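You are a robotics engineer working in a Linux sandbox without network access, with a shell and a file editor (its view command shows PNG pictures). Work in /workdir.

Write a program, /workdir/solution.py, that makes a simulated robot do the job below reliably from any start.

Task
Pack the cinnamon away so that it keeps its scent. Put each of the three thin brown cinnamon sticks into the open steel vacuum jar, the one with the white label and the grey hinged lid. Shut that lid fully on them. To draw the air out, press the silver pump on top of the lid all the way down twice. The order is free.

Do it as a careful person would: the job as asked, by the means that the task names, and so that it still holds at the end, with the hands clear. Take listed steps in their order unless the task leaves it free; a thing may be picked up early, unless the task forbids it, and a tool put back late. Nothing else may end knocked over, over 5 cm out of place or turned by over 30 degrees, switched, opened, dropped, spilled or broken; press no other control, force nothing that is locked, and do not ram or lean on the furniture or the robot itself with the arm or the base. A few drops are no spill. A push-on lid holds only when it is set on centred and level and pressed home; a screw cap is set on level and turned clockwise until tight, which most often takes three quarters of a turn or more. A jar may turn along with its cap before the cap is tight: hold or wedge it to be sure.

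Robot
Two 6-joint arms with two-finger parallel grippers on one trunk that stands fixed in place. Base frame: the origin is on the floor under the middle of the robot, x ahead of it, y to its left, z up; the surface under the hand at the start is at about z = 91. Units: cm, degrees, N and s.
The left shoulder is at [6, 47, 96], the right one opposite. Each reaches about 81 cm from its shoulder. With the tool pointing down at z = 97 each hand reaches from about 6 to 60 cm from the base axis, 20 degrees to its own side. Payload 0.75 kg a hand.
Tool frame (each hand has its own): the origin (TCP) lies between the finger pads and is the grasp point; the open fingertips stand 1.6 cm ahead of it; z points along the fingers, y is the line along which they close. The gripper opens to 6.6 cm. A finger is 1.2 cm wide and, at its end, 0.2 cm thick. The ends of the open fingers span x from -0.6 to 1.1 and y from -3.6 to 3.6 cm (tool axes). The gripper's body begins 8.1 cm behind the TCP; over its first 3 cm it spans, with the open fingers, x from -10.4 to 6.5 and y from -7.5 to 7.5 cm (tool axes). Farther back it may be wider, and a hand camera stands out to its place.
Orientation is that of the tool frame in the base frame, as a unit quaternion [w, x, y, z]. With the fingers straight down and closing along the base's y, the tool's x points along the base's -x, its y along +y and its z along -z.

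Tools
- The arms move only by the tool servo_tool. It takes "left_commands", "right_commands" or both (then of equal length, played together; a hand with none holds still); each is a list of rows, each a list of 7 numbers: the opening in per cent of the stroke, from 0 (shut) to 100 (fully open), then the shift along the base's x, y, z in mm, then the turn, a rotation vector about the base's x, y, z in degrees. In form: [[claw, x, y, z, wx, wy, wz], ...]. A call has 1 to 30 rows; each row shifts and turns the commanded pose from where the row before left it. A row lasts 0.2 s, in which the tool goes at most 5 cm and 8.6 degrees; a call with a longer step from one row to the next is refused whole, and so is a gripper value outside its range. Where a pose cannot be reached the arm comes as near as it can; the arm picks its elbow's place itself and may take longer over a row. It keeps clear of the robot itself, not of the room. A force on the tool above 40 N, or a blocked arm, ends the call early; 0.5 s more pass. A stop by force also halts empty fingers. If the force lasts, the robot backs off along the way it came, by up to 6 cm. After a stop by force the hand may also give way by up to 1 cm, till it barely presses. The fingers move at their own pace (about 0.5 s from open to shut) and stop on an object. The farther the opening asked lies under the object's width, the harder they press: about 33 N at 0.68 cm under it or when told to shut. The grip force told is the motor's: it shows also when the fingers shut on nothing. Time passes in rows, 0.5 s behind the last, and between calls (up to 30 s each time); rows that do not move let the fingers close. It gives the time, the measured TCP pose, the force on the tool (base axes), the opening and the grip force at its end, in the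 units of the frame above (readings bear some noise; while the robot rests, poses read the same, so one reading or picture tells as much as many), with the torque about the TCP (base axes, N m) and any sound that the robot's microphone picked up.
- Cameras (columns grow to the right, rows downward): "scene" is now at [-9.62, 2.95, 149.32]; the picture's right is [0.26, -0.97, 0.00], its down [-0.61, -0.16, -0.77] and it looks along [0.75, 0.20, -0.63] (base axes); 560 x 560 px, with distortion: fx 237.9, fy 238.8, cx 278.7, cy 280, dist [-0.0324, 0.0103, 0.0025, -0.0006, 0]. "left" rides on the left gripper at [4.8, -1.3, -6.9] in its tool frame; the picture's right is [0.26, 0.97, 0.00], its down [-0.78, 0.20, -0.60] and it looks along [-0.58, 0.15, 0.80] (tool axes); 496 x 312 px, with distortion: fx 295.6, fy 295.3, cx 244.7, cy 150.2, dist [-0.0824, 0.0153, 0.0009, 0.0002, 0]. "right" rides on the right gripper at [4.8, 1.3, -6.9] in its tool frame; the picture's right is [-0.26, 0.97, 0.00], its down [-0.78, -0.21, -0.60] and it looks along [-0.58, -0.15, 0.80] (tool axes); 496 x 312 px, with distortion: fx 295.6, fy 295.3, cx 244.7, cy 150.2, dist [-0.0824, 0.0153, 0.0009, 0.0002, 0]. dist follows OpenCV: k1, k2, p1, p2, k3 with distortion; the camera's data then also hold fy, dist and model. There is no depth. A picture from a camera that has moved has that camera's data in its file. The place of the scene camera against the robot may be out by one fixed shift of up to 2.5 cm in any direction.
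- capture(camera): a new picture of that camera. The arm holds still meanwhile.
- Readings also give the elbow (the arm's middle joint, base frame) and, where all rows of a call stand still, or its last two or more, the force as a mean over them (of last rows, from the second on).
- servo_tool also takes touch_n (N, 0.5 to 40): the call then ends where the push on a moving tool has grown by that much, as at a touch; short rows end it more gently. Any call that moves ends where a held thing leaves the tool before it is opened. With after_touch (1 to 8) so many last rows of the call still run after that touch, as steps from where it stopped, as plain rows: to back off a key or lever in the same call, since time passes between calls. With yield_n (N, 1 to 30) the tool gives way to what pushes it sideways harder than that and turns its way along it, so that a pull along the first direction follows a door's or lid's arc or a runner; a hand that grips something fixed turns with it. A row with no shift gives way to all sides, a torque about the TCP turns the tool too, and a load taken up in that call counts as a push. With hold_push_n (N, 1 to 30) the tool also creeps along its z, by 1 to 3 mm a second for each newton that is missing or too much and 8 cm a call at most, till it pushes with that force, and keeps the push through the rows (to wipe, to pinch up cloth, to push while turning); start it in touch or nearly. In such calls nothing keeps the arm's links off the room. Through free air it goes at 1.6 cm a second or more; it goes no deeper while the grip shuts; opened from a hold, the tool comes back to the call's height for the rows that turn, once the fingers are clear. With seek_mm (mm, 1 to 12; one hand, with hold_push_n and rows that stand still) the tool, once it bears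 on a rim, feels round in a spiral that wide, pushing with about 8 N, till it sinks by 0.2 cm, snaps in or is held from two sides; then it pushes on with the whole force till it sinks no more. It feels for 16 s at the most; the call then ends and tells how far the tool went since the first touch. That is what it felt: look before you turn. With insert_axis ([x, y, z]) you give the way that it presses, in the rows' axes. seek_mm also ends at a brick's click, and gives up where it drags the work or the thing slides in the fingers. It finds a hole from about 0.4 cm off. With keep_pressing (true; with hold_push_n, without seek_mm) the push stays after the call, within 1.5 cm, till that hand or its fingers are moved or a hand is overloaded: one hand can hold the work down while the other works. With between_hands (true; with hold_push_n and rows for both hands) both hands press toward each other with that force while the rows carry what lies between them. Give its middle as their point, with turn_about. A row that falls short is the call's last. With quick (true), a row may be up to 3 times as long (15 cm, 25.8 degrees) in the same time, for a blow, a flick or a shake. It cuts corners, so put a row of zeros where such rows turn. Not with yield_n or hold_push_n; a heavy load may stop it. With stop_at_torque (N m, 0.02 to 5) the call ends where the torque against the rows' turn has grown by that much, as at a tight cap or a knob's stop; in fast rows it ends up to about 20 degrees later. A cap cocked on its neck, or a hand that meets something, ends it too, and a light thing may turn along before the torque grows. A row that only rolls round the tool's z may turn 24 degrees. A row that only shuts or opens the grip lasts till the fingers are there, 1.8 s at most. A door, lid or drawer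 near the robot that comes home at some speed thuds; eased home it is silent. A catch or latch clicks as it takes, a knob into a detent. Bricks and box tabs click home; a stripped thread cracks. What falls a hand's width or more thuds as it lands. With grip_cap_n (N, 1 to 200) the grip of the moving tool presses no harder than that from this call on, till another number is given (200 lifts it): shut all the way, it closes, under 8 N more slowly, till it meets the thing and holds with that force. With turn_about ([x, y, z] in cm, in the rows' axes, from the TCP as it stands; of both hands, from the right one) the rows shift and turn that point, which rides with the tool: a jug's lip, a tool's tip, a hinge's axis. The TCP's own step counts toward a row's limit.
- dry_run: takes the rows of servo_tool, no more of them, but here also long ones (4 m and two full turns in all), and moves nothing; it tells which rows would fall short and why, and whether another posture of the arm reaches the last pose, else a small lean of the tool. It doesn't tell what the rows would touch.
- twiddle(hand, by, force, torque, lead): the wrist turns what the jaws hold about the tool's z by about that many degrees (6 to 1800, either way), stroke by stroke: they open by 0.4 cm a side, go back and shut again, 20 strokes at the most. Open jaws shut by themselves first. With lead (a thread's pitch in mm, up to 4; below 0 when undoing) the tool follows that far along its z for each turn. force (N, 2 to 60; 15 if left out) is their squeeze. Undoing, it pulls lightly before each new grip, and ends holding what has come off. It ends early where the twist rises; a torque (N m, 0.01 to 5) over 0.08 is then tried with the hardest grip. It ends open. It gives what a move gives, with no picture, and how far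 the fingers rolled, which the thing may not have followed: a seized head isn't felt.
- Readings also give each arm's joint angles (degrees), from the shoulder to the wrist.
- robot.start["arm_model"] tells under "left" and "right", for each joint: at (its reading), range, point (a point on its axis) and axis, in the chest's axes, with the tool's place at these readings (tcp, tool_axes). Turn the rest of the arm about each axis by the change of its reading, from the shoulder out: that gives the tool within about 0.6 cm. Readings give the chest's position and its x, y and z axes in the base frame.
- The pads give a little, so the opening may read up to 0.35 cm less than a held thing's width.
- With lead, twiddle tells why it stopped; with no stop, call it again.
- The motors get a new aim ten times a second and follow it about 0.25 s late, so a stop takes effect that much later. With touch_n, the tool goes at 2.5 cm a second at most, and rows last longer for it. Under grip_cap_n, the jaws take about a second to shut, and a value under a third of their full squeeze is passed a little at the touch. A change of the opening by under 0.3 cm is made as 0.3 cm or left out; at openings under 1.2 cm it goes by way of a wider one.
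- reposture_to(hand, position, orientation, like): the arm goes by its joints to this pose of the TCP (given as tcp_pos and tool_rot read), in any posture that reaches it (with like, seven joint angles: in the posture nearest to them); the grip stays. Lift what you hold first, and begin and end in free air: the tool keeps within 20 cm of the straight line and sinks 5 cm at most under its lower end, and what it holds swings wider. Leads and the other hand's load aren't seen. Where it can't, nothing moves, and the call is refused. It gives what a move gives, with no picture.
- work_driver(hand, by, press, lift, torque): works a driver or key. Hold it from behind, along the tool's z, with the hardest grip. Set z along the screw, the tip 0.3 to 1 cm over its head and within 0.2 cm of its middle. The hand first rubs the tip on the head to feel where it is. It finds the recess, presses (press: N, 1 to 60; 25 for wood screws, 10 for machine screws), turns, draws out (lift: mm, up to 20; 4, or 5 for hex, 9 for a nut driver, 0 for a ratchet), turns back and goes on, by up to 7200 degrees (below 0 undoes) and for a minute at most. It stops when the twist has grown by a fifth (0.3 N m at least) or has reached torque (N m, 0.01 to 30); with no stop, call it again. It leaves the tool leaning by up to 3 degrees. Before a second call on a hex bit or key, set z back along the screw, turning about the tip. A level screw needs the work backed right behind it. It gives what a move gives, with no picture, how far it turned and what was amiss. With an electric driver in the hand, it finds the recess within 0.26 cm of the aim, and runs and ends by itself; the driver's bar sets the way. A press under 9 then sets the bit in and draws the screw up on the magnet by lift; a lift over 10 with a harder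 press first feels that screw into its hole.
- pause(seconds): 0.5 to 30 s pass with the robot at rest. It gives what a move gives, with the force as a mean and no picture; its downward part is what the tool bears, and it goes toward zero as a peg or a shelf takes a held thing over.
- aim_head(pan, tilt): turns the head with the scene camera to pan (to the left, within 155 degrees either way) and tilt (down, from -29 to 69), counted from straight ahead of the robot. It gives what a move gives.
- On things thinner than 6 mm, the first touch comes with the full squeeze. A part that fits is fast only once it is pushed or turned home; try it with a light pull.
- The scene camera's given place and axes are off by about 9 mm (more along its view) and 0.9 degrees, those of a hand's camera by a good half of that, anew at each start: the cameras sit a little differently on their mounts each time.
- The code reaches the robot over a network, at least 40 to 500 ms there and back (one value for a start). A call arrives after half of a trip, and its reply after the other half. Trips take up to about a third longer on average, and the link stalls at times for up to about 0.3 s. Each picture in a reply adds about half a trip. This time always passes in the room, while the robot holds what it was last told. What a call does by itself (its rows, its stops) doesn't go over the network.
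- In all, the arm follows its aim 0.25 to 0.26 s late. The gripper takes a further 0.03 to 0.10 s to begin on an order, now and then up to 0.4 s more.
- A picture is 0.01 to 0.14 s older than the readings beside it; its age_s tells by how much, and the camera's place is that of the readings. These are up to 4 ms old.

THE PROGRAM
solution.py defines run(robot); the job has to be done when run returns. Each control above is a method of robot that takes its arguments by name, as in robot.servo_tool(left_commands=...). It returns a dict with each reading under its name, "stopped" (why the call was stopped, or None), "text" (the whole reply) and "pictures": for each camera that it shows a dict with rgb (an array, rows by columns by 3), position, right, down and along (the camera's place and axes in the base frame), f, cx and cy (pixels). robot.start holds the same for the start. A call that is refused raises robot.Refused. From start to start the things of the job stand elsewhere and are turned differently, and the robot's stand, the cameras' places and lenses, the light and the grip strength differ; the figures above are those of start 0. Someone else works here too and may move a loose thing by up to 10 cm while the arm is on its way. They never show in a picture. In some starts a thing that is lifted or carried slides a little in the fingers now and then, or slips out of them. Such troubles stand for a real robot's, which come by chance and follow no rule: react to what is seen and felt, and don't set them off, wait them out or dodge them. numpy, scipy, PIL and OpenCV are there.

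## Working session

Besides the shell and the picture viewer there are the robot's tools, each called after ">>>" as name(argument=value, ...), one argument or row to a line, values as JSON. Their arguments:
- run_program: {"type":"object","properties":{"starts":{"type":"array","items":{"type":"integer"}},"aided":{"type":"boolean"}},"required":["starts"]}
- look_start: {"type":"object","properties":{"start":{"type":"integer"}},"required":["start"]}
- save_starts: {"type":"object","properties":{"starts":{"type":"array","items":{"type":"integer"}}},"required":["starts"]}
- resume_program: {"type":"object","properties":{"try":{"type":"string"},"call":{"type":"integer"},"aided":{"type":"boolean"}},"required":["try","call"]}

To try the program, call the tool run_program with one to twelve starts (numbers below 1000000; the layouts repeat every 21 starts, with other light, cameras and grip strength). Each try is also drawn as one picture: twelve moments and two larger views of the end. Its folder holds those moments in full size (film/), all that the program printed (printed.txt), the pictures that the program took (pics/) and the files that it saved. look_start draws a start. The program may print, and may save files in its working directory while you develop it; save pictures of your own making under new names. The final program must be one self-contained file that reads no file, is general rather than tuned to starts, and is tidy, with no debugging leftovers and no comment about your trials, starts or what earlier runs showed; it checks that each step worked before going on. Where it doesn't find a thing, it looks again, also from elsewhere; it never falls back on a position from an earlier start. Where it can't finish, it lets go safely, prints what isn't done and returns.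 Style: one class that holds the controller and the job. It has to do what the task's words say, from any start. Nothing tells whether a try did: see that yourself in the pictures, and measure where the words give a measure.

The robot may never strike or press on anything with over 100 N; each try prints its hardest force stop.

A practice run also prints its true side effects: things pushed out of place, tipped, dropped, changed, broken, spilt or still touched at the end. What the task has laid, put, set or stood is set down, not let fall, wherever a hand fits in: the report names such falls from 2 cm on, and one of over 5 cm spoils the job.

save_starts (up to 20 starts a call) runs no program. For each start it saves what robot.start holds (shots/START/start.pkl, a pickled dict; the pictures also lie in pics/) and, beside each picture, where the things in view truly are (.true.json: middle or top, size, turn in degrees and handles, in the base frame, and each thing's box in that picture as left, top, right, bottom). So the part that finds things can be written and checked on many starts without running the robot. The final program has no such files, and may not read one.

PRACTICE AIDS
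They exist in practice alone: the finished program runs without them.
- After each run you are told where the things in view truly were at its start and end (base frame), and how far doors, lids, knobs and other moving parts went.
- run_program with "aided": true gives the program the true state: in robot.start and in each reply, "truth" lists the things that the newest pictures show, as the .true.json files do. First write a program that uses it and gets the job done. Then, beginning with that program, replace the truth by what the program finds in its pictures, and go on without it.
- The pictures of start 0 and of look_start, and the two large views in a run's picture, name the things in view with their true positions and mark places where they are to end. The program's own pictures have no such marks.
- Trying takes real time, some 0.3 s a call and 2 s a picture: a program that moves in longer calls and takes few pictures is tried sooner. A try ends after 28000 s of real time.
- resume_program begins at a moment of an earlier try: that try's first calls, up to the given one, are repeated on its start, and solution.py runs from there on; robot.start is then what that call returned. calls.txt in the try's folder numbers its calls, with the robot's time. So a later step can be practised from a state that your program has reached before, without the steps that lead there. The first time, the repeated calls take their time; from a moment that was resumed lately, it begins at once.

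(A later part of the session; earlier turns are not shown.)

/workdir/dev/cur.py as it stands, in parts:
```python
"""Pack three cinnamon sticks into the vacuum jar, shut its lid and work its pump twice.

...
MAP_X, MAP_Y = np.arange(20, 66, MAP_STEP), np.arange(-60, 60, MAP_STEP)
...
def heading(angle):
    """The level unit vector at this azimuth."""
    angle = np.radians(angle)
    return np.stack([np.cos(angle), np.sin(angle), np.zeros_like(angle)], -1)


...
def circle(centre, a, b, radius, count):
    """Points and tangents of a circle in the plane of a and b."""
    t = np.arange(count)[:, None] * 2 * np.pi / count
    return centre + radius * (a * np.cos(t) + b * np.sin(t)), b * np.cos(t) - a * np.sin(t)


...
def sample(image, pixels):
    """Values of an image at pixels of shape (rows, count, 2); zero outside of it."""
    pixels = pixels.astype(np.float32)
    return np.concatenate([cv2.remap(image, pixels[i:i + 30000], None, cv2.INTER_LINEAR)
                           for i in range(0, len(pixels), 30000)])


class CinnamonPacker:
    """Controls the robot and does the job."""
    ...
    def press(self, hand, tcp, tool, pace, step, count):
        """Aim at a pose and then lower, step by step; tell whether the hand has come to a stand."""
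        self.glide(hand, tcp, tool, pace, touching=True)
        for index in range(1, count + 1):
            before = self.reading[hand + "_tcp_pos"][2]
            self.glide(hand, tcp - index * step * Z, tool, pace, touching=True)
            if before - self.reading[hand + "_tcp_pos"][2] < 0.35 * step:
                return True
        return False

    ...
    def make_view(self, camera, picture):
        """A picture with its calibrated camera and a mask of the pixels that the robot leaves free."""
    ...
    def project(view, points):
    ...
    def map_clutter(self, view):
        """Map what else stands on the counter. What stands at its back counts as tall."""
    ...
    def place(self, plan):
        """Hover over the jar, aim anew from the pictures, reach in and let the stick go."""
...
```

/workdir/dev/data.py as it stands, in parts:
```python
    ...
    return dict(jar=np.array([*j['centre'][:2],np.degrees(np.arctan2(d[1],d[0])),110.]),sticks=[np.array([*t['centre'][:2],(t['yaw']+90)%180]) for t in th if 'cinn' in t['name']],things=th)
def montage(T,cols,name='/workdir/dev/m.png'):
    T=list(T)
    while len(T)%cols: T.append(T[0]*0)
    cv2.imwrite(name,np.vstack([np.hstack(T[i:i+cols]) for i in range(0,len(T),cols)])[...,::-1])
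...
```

```bash
cd /workdir; cat > dev/lg.sh <<'EOF'
#!/bin/bash
grep -v -e track_jar -e "grip .* 6.60" -e "check_jar" -e "survey" -e measure_lid -e "^ \[" "$1" | sed -e 's/ cam \[.*//' -e 's/ -> None//' | cut -c1-${2:-180}
EOF
chmod +x dev/lg.sh; for s in 22 25 40; do echo == $s; dev/lg.sh runs/010_start$s/log.txt | grep -m1 -B9 -A12 "TEXT stopped" | cut -c1-170; done
```

```text
== 22
  plan_placing left [[-3.3  -0.    2.03]
  > pick <left cost 1.2 [-11.6  13.3   0.7  -0.2   0.9]> t=137
    grip left 3.00 3.0
    > travel left [  30.67   27.91   69.93   17.74   81.66 -139.35] t=141
      follow left arr(2, 6) tip [45.3  16.62 94.9 ] err [-0.17  0.35 -0.08] F [-5.0, 3.8, 5.5] w 2.96 t 146.8
      follow_jar <scene#28> -> True jar [36.03  0.65 37.38]
    find_sticks <left#29> 0.45 -> [[44.49 14.77 12.57  0.85]] 
    plan_grasp left [44.49 14.77 12.57  0.85] -> <left cost 1.5 [-13.3  14.3   1.7  -0.1   0.9]> 
    follow left arr(3, 6) tip [45.56 16.21 94.76] err [0.68 0.91 1.71] F [0.5, 11.4, 25.1] w 2.64 t 149.2
    TEXT stopped in row 2 (left hand): the force on the tool passed its limit at 50 N (the readings are from after the stop); the commanded pose is now the measured one
    ! follow: stopped in row 2 (left hand): the force on the tool passed its limit at 50 N (the readings are from after the stop); the commanded pose is now the measured 
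  ! pick: stopped in row 2 (left hand): the force on the tool passed its limit at 50 N (the readings are from after the stop); the commanded pose is now the measured one
! pack_stick: stopped in row 2 (left hand): the force on the tool passed its limit at 50 N (the readings are from after the stop); the commanded pose is now the measured 
> pack_stick t=150
    > travel left [  0.75 -19.02  90.68  -2.11 111.46   2.58] t=150
      ! follow: the arm was held up
    ! travel: the arm was held up
! pack_stick: the arm was held up
> pack_stick t=156
    > travel left [  0.75 -19.02  90.68  -2.11 111.46   2.58] t=156
      ! follow: the arm was held up
    ! travel: the arm was held up
== 25
  find_sticks <scene#24> -> [[44.44 13.38 46.8   0.9 ]] 
  plan_grasp left [44.44 13.38 46.8   0.9 ] -> <left cost 0.5 [ 6.8 -7.2 -1.5  0.   0.4]> 
  plan_grasp right [44.44 13.38 46.8   0.9 ] -> <right cost 1095.2 [-43.6 -11.   19.1  -2.1   0.5]> 
  plan_placing left [[ 3.8  -0.    1.73]
  > pick <left cost 0.5 [ 6.8 -7.2 -1.5  0.   0.4]> t=136
    grip left 3.00 3.01
    > travel left [37.03 25.97 71.73  7.88 76.21 80.45] t=140
      follow left arr(2, 6) tip [44.76 15.37 96.3 ] err [0.33 1.33 1.21] F [-0.1, 3.1, 13.8] w 2.87 t 143.6
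    follow left [37.03 25.97 71.73  7.88 76.21 80.45] tip [44.86 15.19 96.24] err [0.43 1.16 1.14] F [-21.5, 27.1, 16.2] w 2.69 t 144.8
    TEXT stopped in row 2 (left hand): the force on the tool passed its limit at 40 N (the readings are from after the stop); the commanded pose is now the measured one
    ! follow: stopped in row 2 (left hand): the force on the tool passed its limit at 40 N (the readings are from after the stop); the commanded pose is now the measured 
  ! pick: stopped in row 2 (left hand): the force on the tool passed its limit at 40 N (the readings are from after the stop); the commanded pose is now the measured one
! pack_stick: stopped in row 2 (left hand): the force on the tool passed its limit at 40 N (the readings are from after the stop); the commanded pose is now the measured 
> pack_stick t=146
    > travel left [ -0.61 -19.1   90.67  -0.15 111.25   2.44] t=146
      ! follow: the arm was held up
    ! travel: the arm was held up
! pack_stick: the arm was held up
> pack_stick t=150
    > travel left [ -0.61 -19.1   90.67  -0.15 111.25   2.44] t=150
      ! follow: the arm was held up
    ! travel: the arm was held up
== 40
  plan_placing left [[ 3.81 -0.    1.46]
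  > pick <left cost 0.3 [ 2.6 -5.  -0.3  0.   0. ]> t=93
    grip left 3.00 3.01
    > travel left [ 31.94  27.94  68.02   0.72  78.5  109.87] t=96
      follow left [[ 31.94  27.94  68.02   0.72  78.5  109.87]] tip [49.09 19.82 95.17] err [-0.22  0.48  0.04] F [-17.5, 12.4, -3.4] w 3.01 t 100.0
      follow_jar <scene#19> -> True jar [ 42.98  -1.88 321.59]
    find_sticks <left#20> 0.45 -> [[49.83 19.38 79.8   0.82]] 
    plan_grasp left [49.83 19.38 79.8   0.82] -> <left cost 0.3 [ 1.3 -5.9  0.1 -0.   0. ]> 
    follow left arr(3, 6) tip [49.56 19.55 94.87] err [-0.1   0.15  1.73] F [-4.2, 4.3, 24.9] w 2.7 t 102.9
    TEXT stopped in row 2 (left hand): the force on the tool passed its limit at 48 N (the readings are from after the stop); the commanded pose is now the measured one
    ! follow: stopped in row 2 (left hand): the force on the tool passed its limit at 48 N (the readings are from after the stop); the commanded pose is now the measured 
  ! pick: stopped in row 2 (left hand): the force on the tool passed its limit at 48 N (the readings are from after the stop); the commanded pose is now the measured one
! pack_stick: stopped in row 2 (left hand): the force on the tool passed its limit at 48 N (the readings are from after the stop); the commanded pose is now the measured 
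> pack_stick t=104
    > travel left [ -0.58 -18.96  90.78   1.43 110.09  -2.47] t=104
      ! follow: the arm was held up
    ! travel: the arm was held up
! pack_stick: the arm was held up
> pack_stick t=108
    > travel left [ -0.58 -18.96  90.78   1.43 110.09  -2.47] t=108
      ! follow: the arm was held up
    ! travel: the arm was held up
```

View /workdir/runs/010_start25/film.png

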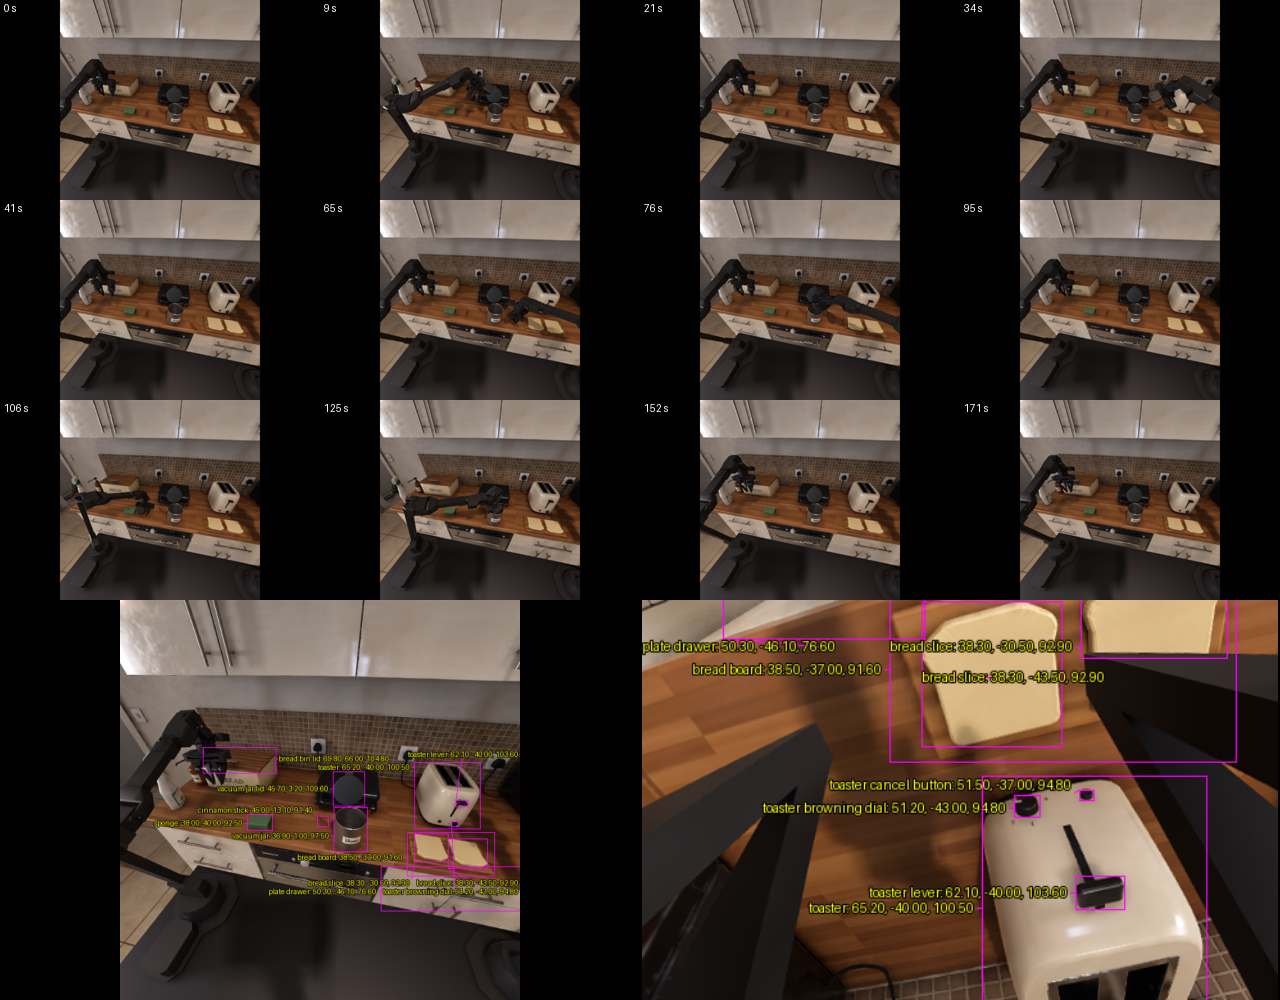

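```bash
cd /workdir; ls runs/010_start25/film runs/010_start25/pics | head -70 | tr '\n' ' '; python3 - <<'EOF'
import pickle,json,glob
names={}
for f in glob.glob('shots/*/pics/*.true.json'):
    n=int(f.split('/')[1])
    if n not in (1,4,19,8): continue
    d=json.load(open(f)); d=d if isinstance(d,list) else [x for v in d.values() if isinstance(v,list) for x in v]
    for t in d:
        if isinstance(t,dict) and 'name' in t and ('press' in t['name'] or 'kettle' in t['name'] or 'bin' in t['name']): names[(n,t['name'])]={k:v for k,v in t.items() if k not in('box','name')}
for k in sorted(names): print(k,names[k])
EOF
```

```text
runs/010_start25/film: 00_0s.png 01_9s.png 02_21s.png 03_34s.png 04_41s.png 05_65s.png 06_76s.png 07_95s.png 08_106s.png 09_125s.png 10_152s.png 11_171s.png  runs/010_start25/pics: 000_left.json 000_left.png 000_right.json 000_right.png 000_scene.json 000_scene.png 001_scene.json 001_scene.png 004_left.json 004_left.png 005_scene.json 005_scene.png 006_left.json 006_left.png 009_scene.json 009_scene.png 010_left.json 010_left.png 013_scene.json 013_scene.png 016_right.json 016_right.png 017_scene.json 017_scene.png 018_right.json 018_right.png 021_scene.json 021_scene.png 022_right.json 022_right.png 025_scene.json 025_scene.png 029_scene.json 029_scene.png 030_right.json 030_right.png 042_scene.json 042_scene.png 043_right.json 043_right.png 048_scene.json 048_scene.png 054_scene.json 054_scene.png 059_scene.json 059_scene.png 060_left.json 060_left.png 071_scene.json 071_scene.png 072_left.json 072_left.png 075_scene.json 075_scene.png 081_scene.json 
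```

```bash
cd /workdir; cat > dev/mont.py <<'EOF'
import sys,cv2,numpy as np
ims=[]
for f in sys.argv[1:]:
    im=cv2.imread(f)
    if 'scene' in f or 'film/' in f:
        im=im[170:400,150:450]; im=cv2.resize(im,None,fx=2.1,fy=2.1,interpolation=cv2.INTER_CUBIC)
    else: im=cv2.resize(im,None,fx=1.27,fy=1.27)
    im=(255*(im/255.)**0.6).astype(np.uint8); c=np.zeros((483,630,3),np.uint8); c[:im.shape[0],:im.shape[1]]=im[:483,:630]
    cv2.putText(c,f.replace('runs/','').replace('pics/',''),(5,15),0,.5,(0,255,255),1); ims.append(c)
if len(ims)%2: ims.append(ims[0]*0)
cv2.imwrite('/workdir/dev/m.png',np.vstack([np.hstack(ims[i:i+2]) for i in range(0,len(ims),2)]))
EOF
a=$(ls runs/010_start22/pics/*_scene.png | tail -1); b=$(ls runs/010_start22/pics/*_left.png | tail -1);  c=$(ls runs/010_start40/pics/*_scene.png | tail -1); d=$(ls runs/010_start40/pics/*_left.png | tail -1); python3 dev/mont.py $a $b $c $d; python3 - <<'EOF'
import pickle
for s in (22,25,40):
    v=pickle.load(open(f'/workdir/runs/010_start{s}/views.pkl','rb')); seen={}
    for x in v:
        for t in x['truth'] or []:
            if 'press' in t['name']: seen[t['name']]={k:t[k] for k in t if k not in('box','name')}
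    print(s,seen)
EOF
```

```text
22 {'sandwich press switch': {'centre': [53.3, -7.5, 93.8], 'handles': [[53.0, -7.5, 93.1]], 'moves': 'turns', 'axis': [0.02, -1.0, 0.0], 'pivot': [53.4, -7.5, 93.8], 'now': -7.0, 'shut_open': [-7.0, 7.0]}, 'sandwich press plate': {'centre': [64.5, 3.7, 100.3], 'handles': [[48.4, 3.5, 99.5]], 'moves': 'turns', 'axis': [-0.02, 1.0, 0.0], 'pivot': [78.5, 4.0, 98.1], 'now': -0.0, 'shut_open': [0.0, 100.0]}, 'sandwich press': {'centre': [66.8, 3.8, 94.4], 'size': [30.0, 26.3, 6.7], 'yaw': -89.0, 'tilt': 0, 'foot_top_z': [91.0, 97.7]}, 'sandwich press cord': {'centre': [82.8, 17.7, 94.4], 'corners': [[79.7, 4.0, 92.4], [79.7, 4.0, 92.4], [86.5, 23.9, 103.2], [85.2, 23.8, 94.8]], 'top_z': 104.6}}
25 {'sandwich press switch': {'centre': [52.9, -7.0, 93.8], 'handles': [[52.7, -7.0, 93.1]], 'moves': 'turns', 'axis': [0.0, -1.0, 0.0], 'pivot': [53.1, -7.0, 93.8], 'now': -7.0, 'shut_open': [-7.0, 7.0]}, 'sandwich press plate': {'centre': [64.3, 4.0, 100.3], 'handles': [[48.3, 4.0, 99.5]], 'moves': 'turns', 'axis': [0.0, 1.0, 0.0], 'pivot': [78.4, 4.0, 98.1], 'now': -0.0, 'shut_open': [0.0, 100.0]}, 'sandwich press': {'centre': [66.6, 4.0, 94.4], 'size': [30.0, 26.3, 6.7], 'yaw': -90.0, 'tilt': 0, 'foot_top_z': [91.0, 97.7]}}
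40 {'sandwich press switch': {'centre': [57.9, -2.0, 93.8], 'handles': [[57.7, -2.0, 93.1]], 'moves': 'turns', 'axis': [0.0, -1.0, 0.0], 'pivot': [58.1, -2.0, 93.8], 'now': -7.0, 'shut_open': [-7.0, 7.0]}, 'sandwich press plate': {'centre': [69.3, 9.0, 100.3], 'handles': [[53.3, 9.0, 99.5]], 'moves': 'turns', 'axis': [0.0, 1.0, 0.0], 'pivot': [83.4, 9.0, 98.1], 'now': -0.0, 'shut_open': [0.0, 100.0]}, 'sandwich press': {'centre': [71.6, 9.0, 94.4], 'size': [30.0, 26.3, 6.7], 'yaw': -90.0, 'tilt': 0, 'foot_top_z': [91.0, 97.7]}, 'sandwich press cord': {'centre': [87.8, 22.7, 94.4], 'corners': [[84.6, 9.0, 92.4], [84.6, 9.0, 92.4], [91.5, 28.9, 103.2], [90.2, 28.8, 94.8]], 'top_z': 104.6}, 'sandwich press plug': {'centre': [92.1, 29.0, 108.1], 'size': [4.8, 4.6, 3.8], 'yaw': -90.0, 'tilt': 90, 'foot_top_z': [105.8, 110.4]}}
```

View /workdir/dev/m.png

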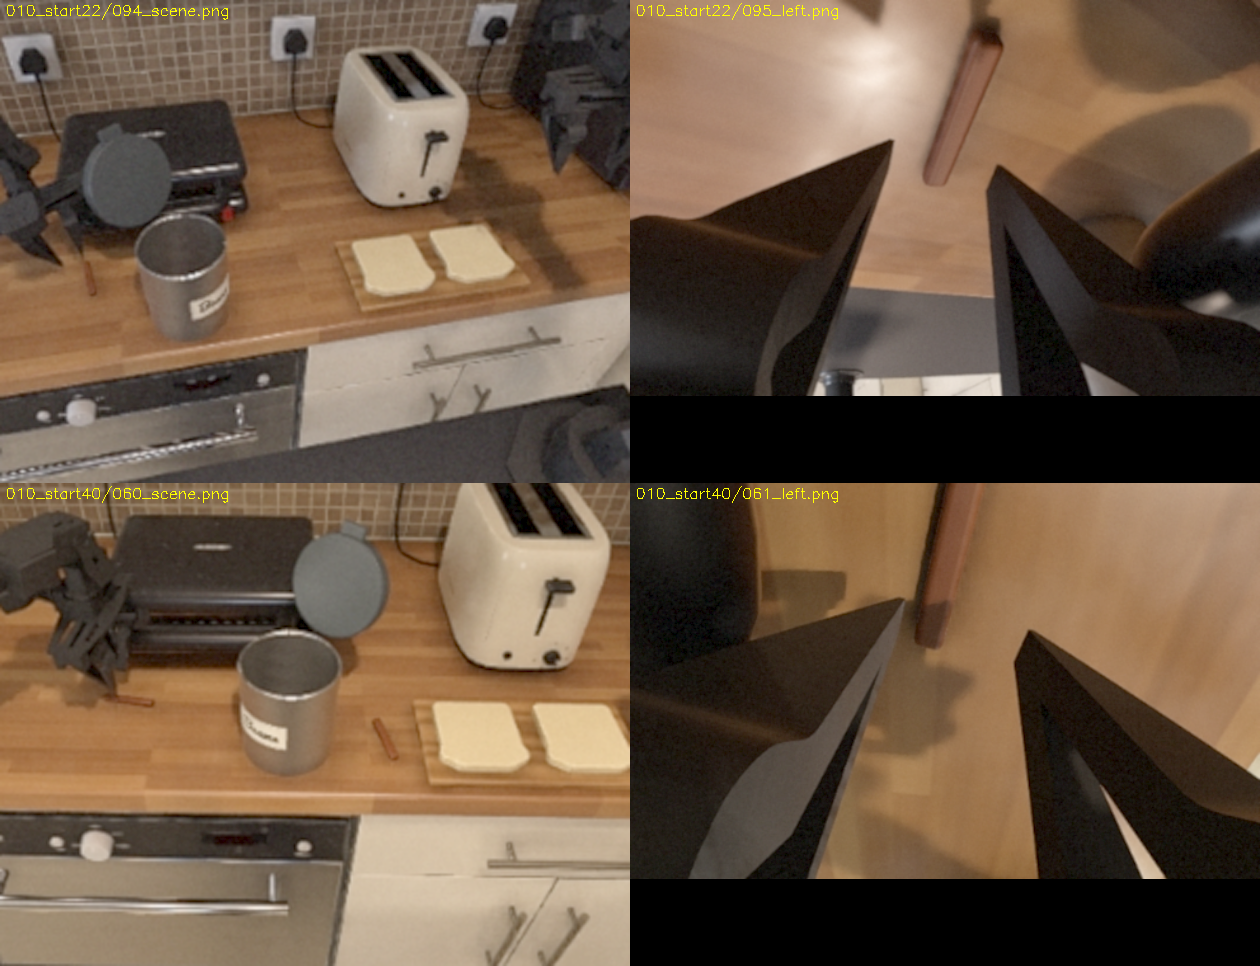

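```bash
cd /workdir
cat > dev/views.py <<'EOF'
"""Rebuild calibrated views from a dev run."""
import sys,pickle,glob,types,json,numpy as np,cv2
from types import SimpleNamespace as NS
S=types.ModuleType('S'); exec(open('/workdir/dev/cur.py').read(),S.__dict__)
np.set_printoptions(suppress=True, precision=2, linewidth=200)
START=pickle.load(open('/workdir/shots/0/start.pkl','rb'))
def load(run):
    V=pickle.load(open(f'/workdir/runs/{run}/views.pkl','rb')); F=[f for f in sorted(glob.glob(f'/workdir/runs/{run}/pics/*.png')) if '/000_' not in f]
    assert len(V)==len(F),(len(V),len(F))
    for v,f in zip(V,F): v['file']=f
    return V
def build(v,state=None):
    c=S.CinnamonPacker(NS(start=START)); c.reading=v['reading']; c.state=(v['state'] if state is None else state).copy(); c.covariance=v['cov'].copy(); c.lid_angle=v['lid']
    for h in S.HANDS: c.arms[h].mount=v['mount'][h].copy(); c.arms[h].held=v['held'][h]
    return c,c.make_view(v['cam'],dict(v['pic'],rgb=cv2.imread(v['file'])[...,::-1].copy()))
def thing(V,name):
    for v in V:
        for t in v['truth'] or []:
            if t['name']==name: return t
EOF
cat > dev/t_handle.py <<'EOF'
from views import *
ims=[]
for run in ('010_start40','010_start25','010_start29','010_start23','010_start26','010_start32'):
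    V=load(run); t=thing(V,'sandwich press plate'); h=np.array(t['handles'][0]); jar=thing(V,'vacuum jar')['centre']
    best=[]
    for v in V:
        if v['cam']=='scene' or not v['mount'][v['cam']].any(): continue
        c,w=build(v); off=np.r_[c.state[18:20]-jar[:2],0]
        P=h+off+np.linspace(-15,15,31)[:,None]*S.Y; px=c.project(w,P); ok=(S.sample(w.free,px[None])[0]>.5)&((P-w.place)@w.axes[2]>3)
        best.append((ok[[0,1,2,3,4,-5,-4,-3,-2,-1]].sum()+ok.mean(),v,c,w,P))
    _,v,c,w,P=max(best,key=lambda b:b[0])
    im=(255*(w.rgb[...,::-1]/255.)**.45).astype(np.uint8); im=cv2.resize(im,None,fx=1.27,fy=1.27)
    for i,p in enumerate(c.project(w,P)*1.27): cv2.circle(im,tuple(p.round().astype(int).tolist()),2 if i%5==0 else 1,(0,255,255) if i%5==0 else (0,0,255),-1)
    cv2.putText(im,v['file'][-30:]+str(w.place.round()),(5,15),0,.45,(0,255,0),1); ims.append(im)
cv2.imwrite('/workdir/dev/m.png',np.vstack([np.hstack(ims[i:i+2]) for i in range(0,6,2)]))
EOF
cd dev; OMP_NUM_THREADS=1 timeout 300 python3 t_handle.py; cd ..; python3 - <<'EOF'
import re,glob,numpy as np
E={}
for f in glob.glob('/workdir/runs/010_*/log.txt')+glob.glob('/workdir/runs/009_*/log.txt'):
    stack={}; stop=False
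    for l in open(f):
        d=(len(l)-len(l.lstrip()))//2; s=l.strip()
        if 'TEXT stopped' in s: break
        if s.startswith('> '): stack[d]=s.split()[1]
        m=re.search(r'^follow .* err \[([^\]]*)\]',s)
        if m: E.setdefault(stack.get(d-1),[]).append((round(float(np.linalg.norm([float(x) for x in m.group(1).split()])),2),f[-15:-8]))
for k,v in E.items(): print(k,len(v),np.percentile([x[0] for x in v],[50,90,97]).round(2),sorted(v)[-6:])
EOF
```

```text
travel 255 [0.38 0.6  0.8 ] [(0.86, 'start27'), (0.95, 'start22'), (1.0, 'start31'), (1.02, 'start24'), (1.76, 'start29'), (1.83, 'start25')]
pick 152 [0.21 0.41 0.53] [(0.51, 'start26'), (0.56, 'start22'), (1.67, 'start29'), (1.68, 'start25'), (1.74, 'start40'), (2.05, 'start22')]
press 157 [0.63 1.89 2.56] [(2.53, 'start35'), (2.61, 'start31'), (2.64, 'start26'), (2.66, 'start27'), (2.67, 'start34'), (2.67, 'start34')]
place 141 [0.19 0.36 0.5 ] [(0.48, 'start32'), (0.5, 'start29'), (0.5, 'start35'), (0.53, 'start24'), (0.55, '_start0'), (0.56, 'start26')]
shut_lid 61 [0.2  0.39 0.48] [(0.41, 'start26'), (0.41, 'start32'), (0.43, 'start32'), (0.47, '_start7'), (0.53, 'start32'), (0.64, 'start31')]
work_pump 51 [0.23 0.31 0.38] [(0.31, 'start35'), (0.32, 'start27'), (0.34, '_start7'), (0.37, 'start35'), (0.4, 'start35'), (0.41, 'start34')]
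```

View /workdir/dev/m.png

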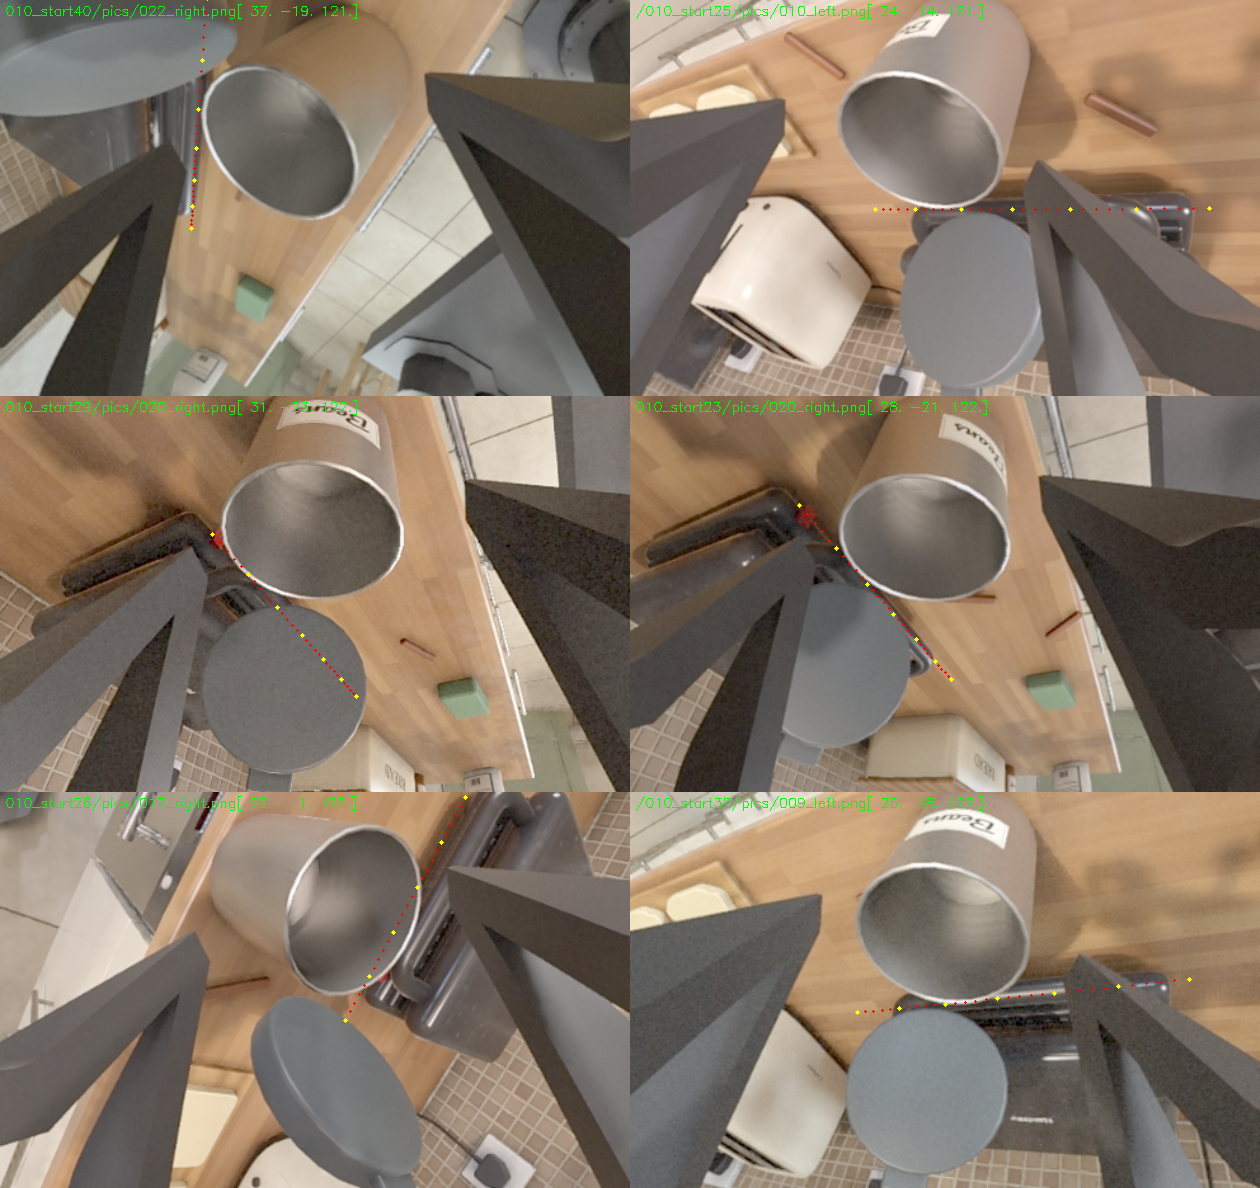

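```bash
cd /workdir; cat > dev/t_map.py <<'EOF'
from views import *
ims=[]
for run in sorted(glob.glob('/workdir/runs/010_*')):
    run=run.split('/')[-1]; V=load(run); t=thing(V,'sandwich press plate'); h=np.array(t['handles'][0]); jar=thing(V,'vacuum jar')['centre']
    v=[v for v in V if v['cam']=='scene' and all(v['mount'][k].any() for k in S.HANDS) and all(abs(v['reading'][k+'_tcp_pos'][1])>44 for k in S.HANDS)][0]
    c,w=build(v); c.map_clutter(w); off=np.r_[c.state[18:20]-jar[:2],0]
    T=c.clutter[S.TALL_THINGS]<0; L=c.clutter[S.LOW_THINGS]<0
    fr=S.MAP_X[T.argmax(0)]; sel=np.abs(S.MAP_Y-h[1]-off[1])<12
    print(run,'off',off[:2],'handle',h[:2],'edge',c.counter_edge,'front-handle',(fr[sel]-h[0]-off[0])[::4].round(1))
    im=np.dstack([T*120+L*100]*3).astype(np.uint8); im=cv2.resize(im,None,fx=2.6,fy=2.6,interpolation=0)
    P=lambda p:(int((p[1]+60)*5.2),int((p[0]-20)*5.2))
    cv2.line(im,P(h+off-11.7*S.Y),P(h+off+11.7*S.Y),(0,0,255),2); cv2.circle(im,P(c.jar_foot),29,(0,255,0),1)
    for s in v['truth']:
        if 'cinn' in s['name']: d=3.5*S.heading(s['yaw']+90.); cv2.line(im,P(s['centre']+off+d),P(s['centre']+off-d),(0,200,255),3)
        if s['name']=='toaster lever': cv2.circle(im,P(s['handles'][0]+off),4,(255,0,255),-1)
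    cv2.putText(im,run,(5,15),0,.45,(0,255,0),1); ims.append(im)
cv2.imwrite('/workdir/dev/m.png',np.vstack([np.hstack(ims[i:i+2]) for i in range(0,12,2)]))
EOF
cd dev; OMP_NUM_THREADS=1 timeout 300 python3 t_map.py
```

```text
010_start22 off [-0.99  0.33] handle [48.3  4. ] edge 27.0 front-handle [6.7 6.2 5.2 4.7 4.2 3.7 3.7 3.7 3.7 4.2 4.2 4.7]
010_start23 off [-0.47  0.47] handle [48.3  4. ] edge 28.0 front-handle [4.2 4.2 4.2 4.2 4.2 4.7 4.7 5.2 5.2 5.2 4.7 5.2]
010_start24 off [-0.21  0.23] handle [48.3 -1. ] edge 27.5 front-handle [5.4 2.9 3.4 3.9 3.9 3.9 4.4 4.4 4.4 4.4 4.4 4.4]
010_start25 off [-0.28  0.42] handle [48.3  4. ] edge 27.5 front-handle [6.5 6.5 6.  5.5 4.5 3.5 3.5 3.5 3.5 4.  4.5 4.5]
010_start26 off [-1.   -0.28] handle [53.3  9. ] edge 32.0 front-handle [6.7 4.7 3.7 4.2 4.7 4.7 4.7 4.7 4.7 4.7 4.2 4.7]
010_start27 off [-0.69 -0.21] handle [48.3  4. ] edge 27.0 front-handle [3.9 3.9 3.9 3.9 3.9 3.9 3.9 3.9 3.9 3.9 3.9 3.9]
010_start29 off [0.   0.51] handle [48.3  4. ] edge 28.5 front-handle [4.2 4.2 4.2 4.2 4.2 4.2 4.7 5.2 5.2 5.2 5.2 5.2]
010_start31 off [-0.56  0.17] handle [48.3  9. ] edge 27.5 front-handle [3.8 3.3 2.8 3.3 4.3 4.3 4.3 4.3 4.3 3.8 3.8 4.3]
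010_start32 off [-0.52  0.01] handle [48.3  9. ] edge 27.5 front-handle [6.2 4.7 4.2 4.2 4.2 4.2 3.7 5.7 5.2 4.7 4.2 4.2]
010_start34 off [ 0.04 -0.05] handle [ 48.3 -16. ] edge 28.0 front-handle [8.2 5.7 5.2 5.2 4.7 4.7 4.7 4.7 4.7 4.7 5.2 8.7]
010_start35 off [-1.06  0.02] handle [48.3  4. ] edge 27.0 front-handle [4.3 4.3 4.3 4.3 4.3 4.3 4.8 4.8 4.8 4.8 4.8 4.8]
010_start40 off [-0.41  0.01] handle [53.3  9. ] edge 32.5 front-handle [7.1 6.6 6.1 5.6 4.6 4.6 4.6 4.6 4.1 4.1 4.1 4.1]
```

View /workdir/dev/m.png

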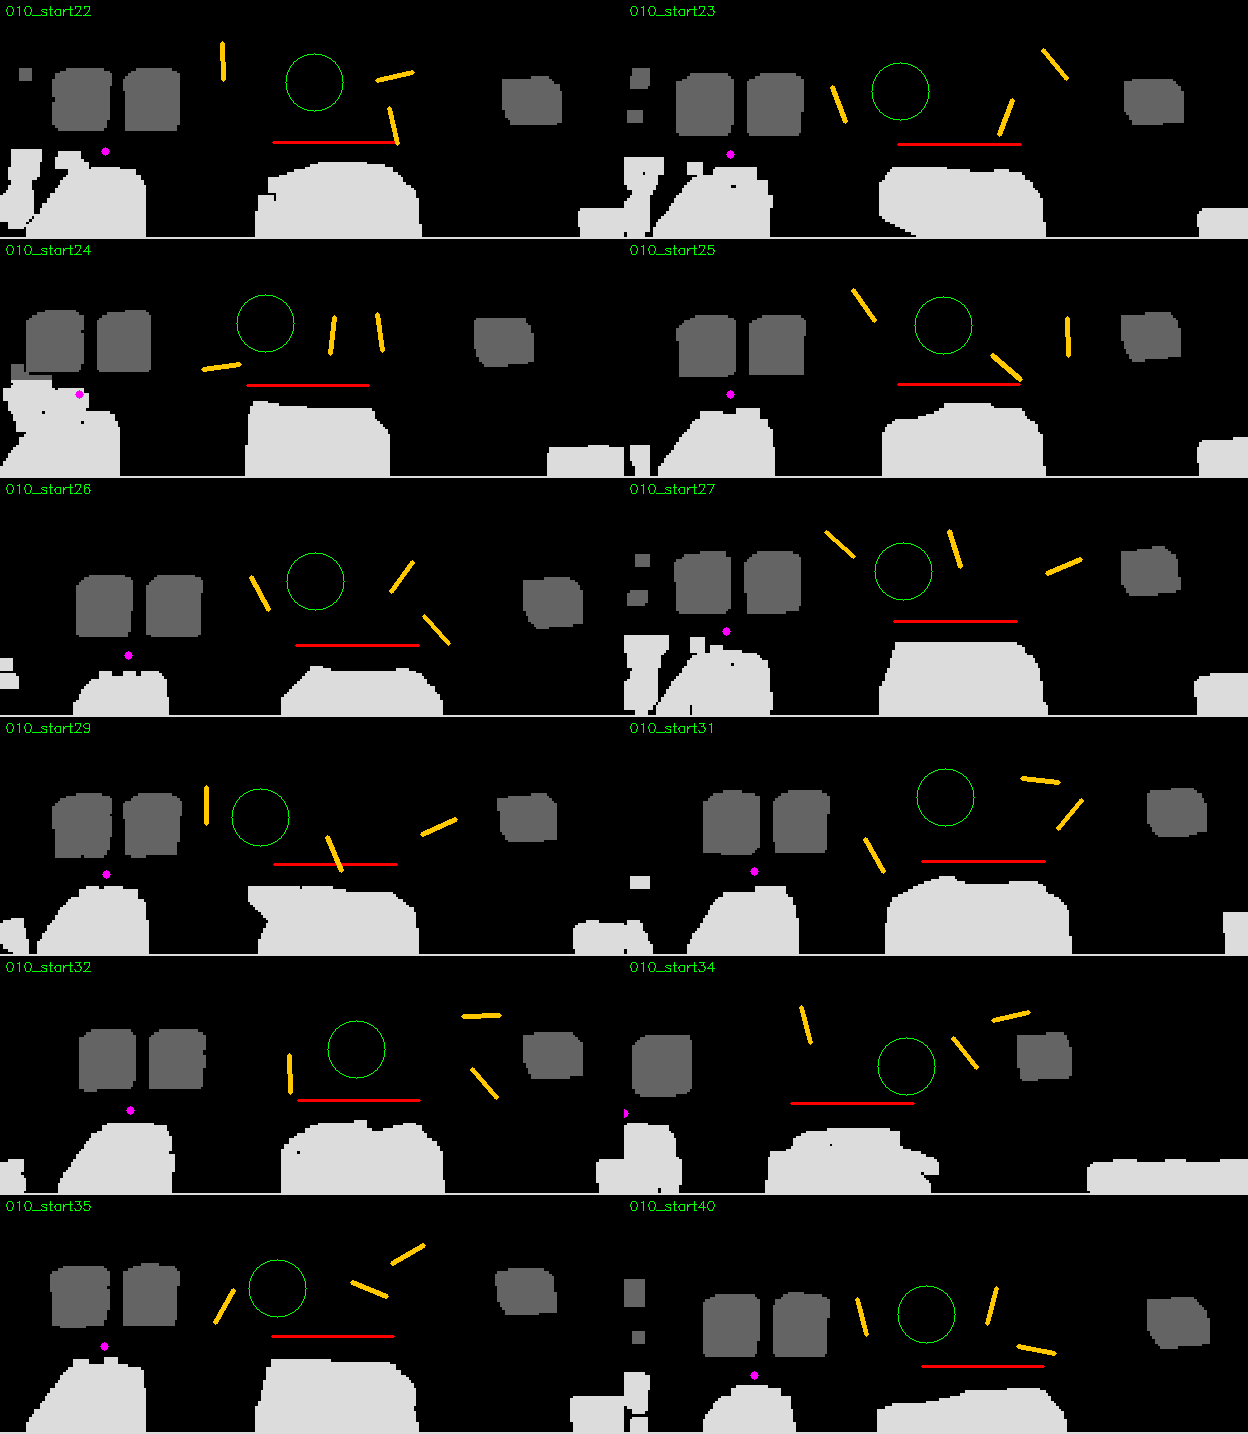

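```bash
cd /workdir; for s in 22 23; do echo == $s; dev/lg.sh runs/010_start$s/log.txt | grep -m1 -B16 "! pick: the fingers have" | cut -c1-170; dev/lg.sh runs/010_start$s/log.txt | grep TRUE; done; echo; dev/lg.sh runs/010_start29/log.txt | grep -e "pick <" -e "TEXT" -e "^! " | head -12 | cut -c1-150; echo; grep -h -e "grip .* 0 ->" runs/010_*/log.txt | awk '{print $NF}' | sort | uniq -c | tr '\n' ';'; grep -c thud runs/010_*/log.txt | tr '\n' ' '; awk '/> shut_lid/{p=1} p' runs/010_start35/log.txt | grep -c thud;  for f in runs/010_*/log.txt; do awk '/> shut_lid/{p=1} p' $f | grep -c thud; done | tr '\n' ' '
```

```text
== 22
  plan_placing left [[-3.15  0.    1.27]
  > pick <left cost 0.9 [ 0.9 12.7 -1.9  0.1  0.6]> t=112
    grip left 3.00 2.96
    > travel left [  34.98   19.64   82.16    8.82   68.67 -136.85] t=116
      follow left [[  34.98   19.64   82.16    8.82   68.67 -136.85]] tip [44.32 16.99 94.9 ] err [-0.15  0.39 -0.16] F [-14.5, 10.6, -3.7] w 2.96 t 121.3
      follow_jar <scene#25> -> True jar [36.04  0.65 37.36]
    find_sticks <left#26> 0.45 -> [[44.38 15.4  12.34  0.66]] 
    plan_grasp left [44.38 15.4  12.34  0.66] -> <left cost 1.1 [-0.3 14.  -0.5  0.   0.6]> 
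    follow left arr(3, 6) tip [44.27 15.95 93.16] err [-0.03  0.15  0.06] F [4.7, -0.7, 6.4] w 2.96 t 123.7
    > press left [44.02 15.64 92.41] arr(3, 3) 0.50 0.25 6 t=124
      follow left arr(3, 6) tip [44.55 15.45 92.87] err [0.16 0.13 2.02] F [-8.9, 12.9, 28.1] w 2.6 t 125.2
      follow left [[  35.63   23.1    85.75   11.     61.43 -136.99]] tip [44.57 15.45 92.87] err [0.18 0.13 2.26] F [-10.5, 13.8, 31.2] w 2.58 t 126.0
    <press -> True 
    grip left 0 0.0
    grip left 3.00 2.79
    follow left arr(5, 6) tip [44.14 16.18 94.75] err [-0.07 -0.09 -0.29] F [-2.0, 0.9, -8.7] w 3.0 t 130.9
  ! pick: the fingers have missed the stick
    TRUE cinnamon stick [35.7, 15.6, 91.4] 102.0
    TRUE vacuum jar [36.9, 0.2, 97.5] 37.0
    TRUE cinnamon stick [45.2, 15.4, 91.4] 193.0
    TRUE cinnamon stick [32.8, -17.5, 91.4] 181.0
    TRUE vacuum jar lid [44.1, 5.7, 109.6] 90
    TRUE vacuum jar pump [46.8, 7.7, 108.3] 90
      TRUE cinnamon stick [35.1, 1.2, 109.4] 332.0
      TRUE cinnamon stick [37.1, 0.3, 103.1] 330.0
    TRUE cinnamon stick [38.4, 0.4, 91.9] 325.0
      TRUE cinnamon stick [36.3, -1.5, 109.3] 253.0
      TRUE cinnamon stick [36.6, 0.5, 103.2] 244.0
    TRUE cinnamon stick [38.3, 0.2, 91.9] 322.0
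    TRUE cinnamon stick [38.4, 1.7, 91.9] 141.0
== 23
      follow_jar <scene#19> -> True jar [37.49 -6.79 24.54]
    find_sticks <left#20> 0.45 -> [[ 42.62  13.06 159.58   0.59]] 
    plan_grasp left [ 42.62  13.06 159.58   0.59] -> <left cost 0.0 [1.8 0.1 0.1 0.  0.2]> 
    follow left arr(3, 6) tip [42.48 13.2  92.95] err [-0.08  0.12 -0.2 ] F [2.0, -2.1, 5.6] w 3.0 t 91.4
    follow left [  43.27   27.92   71.68   -0.65   78.67 -156.92] tip [42.55 13.11 92.7 ] err [-0.01  0.03 -0.45] F [16.5, -15.5, -0.3] w 3.0 t 92.5
    follow left [  43.27   27.92   71.68   -0.65   78.67 -156.92] tip [42.46 12.98 93.34] err [-0.1  -0.1   0.19] F [0.4, 0.0, -8.0] w 3.0 t 93.3
    follow left [  43.27   27.92   71.68   -0.65   78.67 -156.92] tip [42.75 13.02 93.35] err [ 0.19 -0.06  0.2 ] F [-2.0, 1.9, 3.4] w 3.0 t 94.4
    follow left [  43.27   27.92   71.68   -0.65   78.67 -156.92] tip [42.44 13.24 93.04] err [-0.12  0.16 -0.11] F [3.1, -1.1, 3.7] w 3.0 t 95.2
    > press left [42.29 13.18 92.44] arr(3, 3) 0.50 0.25 6 t=95
      follow left arr(3, 6) tip [42.76 12.96 91.58] err [ 0.14 -0.09  0.73] F [2.6, -1.6, 14.0] w 3.0 t 96.8
      follow left [[  43.24   29.14   74.61   -0.66   74.51 -156.9 ]] tip [42.79 12.94 91.44] err [ 0.17 -0.12  0.84] F [4.0, -4.1, 16.8] w 3.0 t 97.7
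    <press -> True 
    follow left [[  43.24   28.74   73.65   -0.66   75.87 -156.91]] tip [42.7  13.05 91.87] err [ 0.08 -0.01  0.44] F [-4.5, 3.1, -7.5] w 3.0 t 99.1
    grip left 0 0.0
    grip left 3.00 3.0
    follow left arr(4, 6) tip [42.54 13.04 95.08] err [ 0.04 -0.06 -0.07] F [0.9, -0.1, -8.0] w 3.0 t 102.7
  ! pick: the fingers have missed the stick
    TRUE cinnamon stick [43.1, 13.0, 91.4] 340.0
    TRUE vacuum jar [38.0, -7.3, 97.5] 25.0
    TRUE cinnamon stick [32.8, 22.4, 91.4] 220.0
    TRUE cinnamon stick [40.5, -19.1, 91.4] 22.0
    TRUE vacuum jar lid [46.3, -3.5, 109.6] 90
      TRUE cinnamon stick [37.9, -6.6, 109.9] 137.0
      TRUE cinnamon stick [39.0, -7.2, 104.0] 128.0
    TRUE cinnamon stick [38.0, -7.6, 91.9] 129.0
      TRUE cinnamon stick [37.2, -9.3, 110.0] 243.0
      TRUE cinnamon stick [38.7, -6.4, 101.5] 242.0
    TRUE cinnamon stick [38.1, -6.5, 92.8] 129.0
      TRUE cinnamon stick [36.4, -4.7, 109.7] 119.0
      TRUE cinnamon stick [38.0, -8.2, 103.1] 121.0
    TRUE cinnamon stick [37.5, -10.2, 93.6] 158.0
    TRUE cinnamon stick [37.9, -6.9, 93.3] 309.0
    TRUE cinnamon stick [37.2, -10.4, 93.2] 162.0
    TRUE vacuum jar lid [37.9, -7.3, 105.0] 90
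    TRUE vacuum jar pump [38.0, -7.3, 108.6] 90

  > pick <left cost 0.0 [-0.3  0.1  0.  -0.   1. ]> t=34
    TEXT heard: thud
  > pick <right cost 1.1 [32.4 -3.8  3.2  0.3  1. ]> t=78
  > pick <left cost 3.3 [-10.8  23.4   2.6  -0.1   0.9]> t=122
    TEXT stopped in row 2 (left hand): the force on the tool passed its limit at 48 N (the readings are from after the stop); the commanded pose is no
! pack_stick: stopped in row 2 (left hand): the force on the tool passed its limit at 48 N (the readings are from after the stop); the commanded pose 
! pack_stick: the arm was held up
  > pick <left cost 3.3 [-12.4  22.2   4.9  -0.1   0.8]> t=141
      TEXT stopped in row 23 (left hand): the force on the tool passed its limit at 40 N (the readings are from after the stop); the commanded pose is
! pack_stick: stopped in row 23 (left hand): the force on the tool passed its limit at 40 N (the readings are from after the stop); the commanded pose
  > pick <left cost 3.3 [-10.5  23.9   3.2  -0.1   1. ]> t=157
! pack_stick: the arm was held up

     18 0.0;      1 0.65;      1 0.67;      2 0.68;      3 0.7;      2 0.72;      1 0.73;      2 0.74;      1 0.75;      2 0.76;      2 0.78;      1 0.79;      2 0.8;      2 0.82;      1 0.84;      1 0.85;      4 0.89;      2 0.9;      1 0.93;runs/010_start22/log.txt:2 runs/010_start23/log.txt:1 runs/010_start24/log.txt:3 runs/010_start25/log.txt:0 runs/010_start26/log.txt:1 runs/010_start27/log.txt:2 runs/010_start29/log.txt:1 runs/010_start31/log.txt:2 runs/010_start32/log.txt:1 runs/010_start34/log.txt:1 runs/010_start35/log.txt:3 runs/010_start40/log.txt:0 1
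0 0 1 0 1 1 0 1 1 0 1 0 
```

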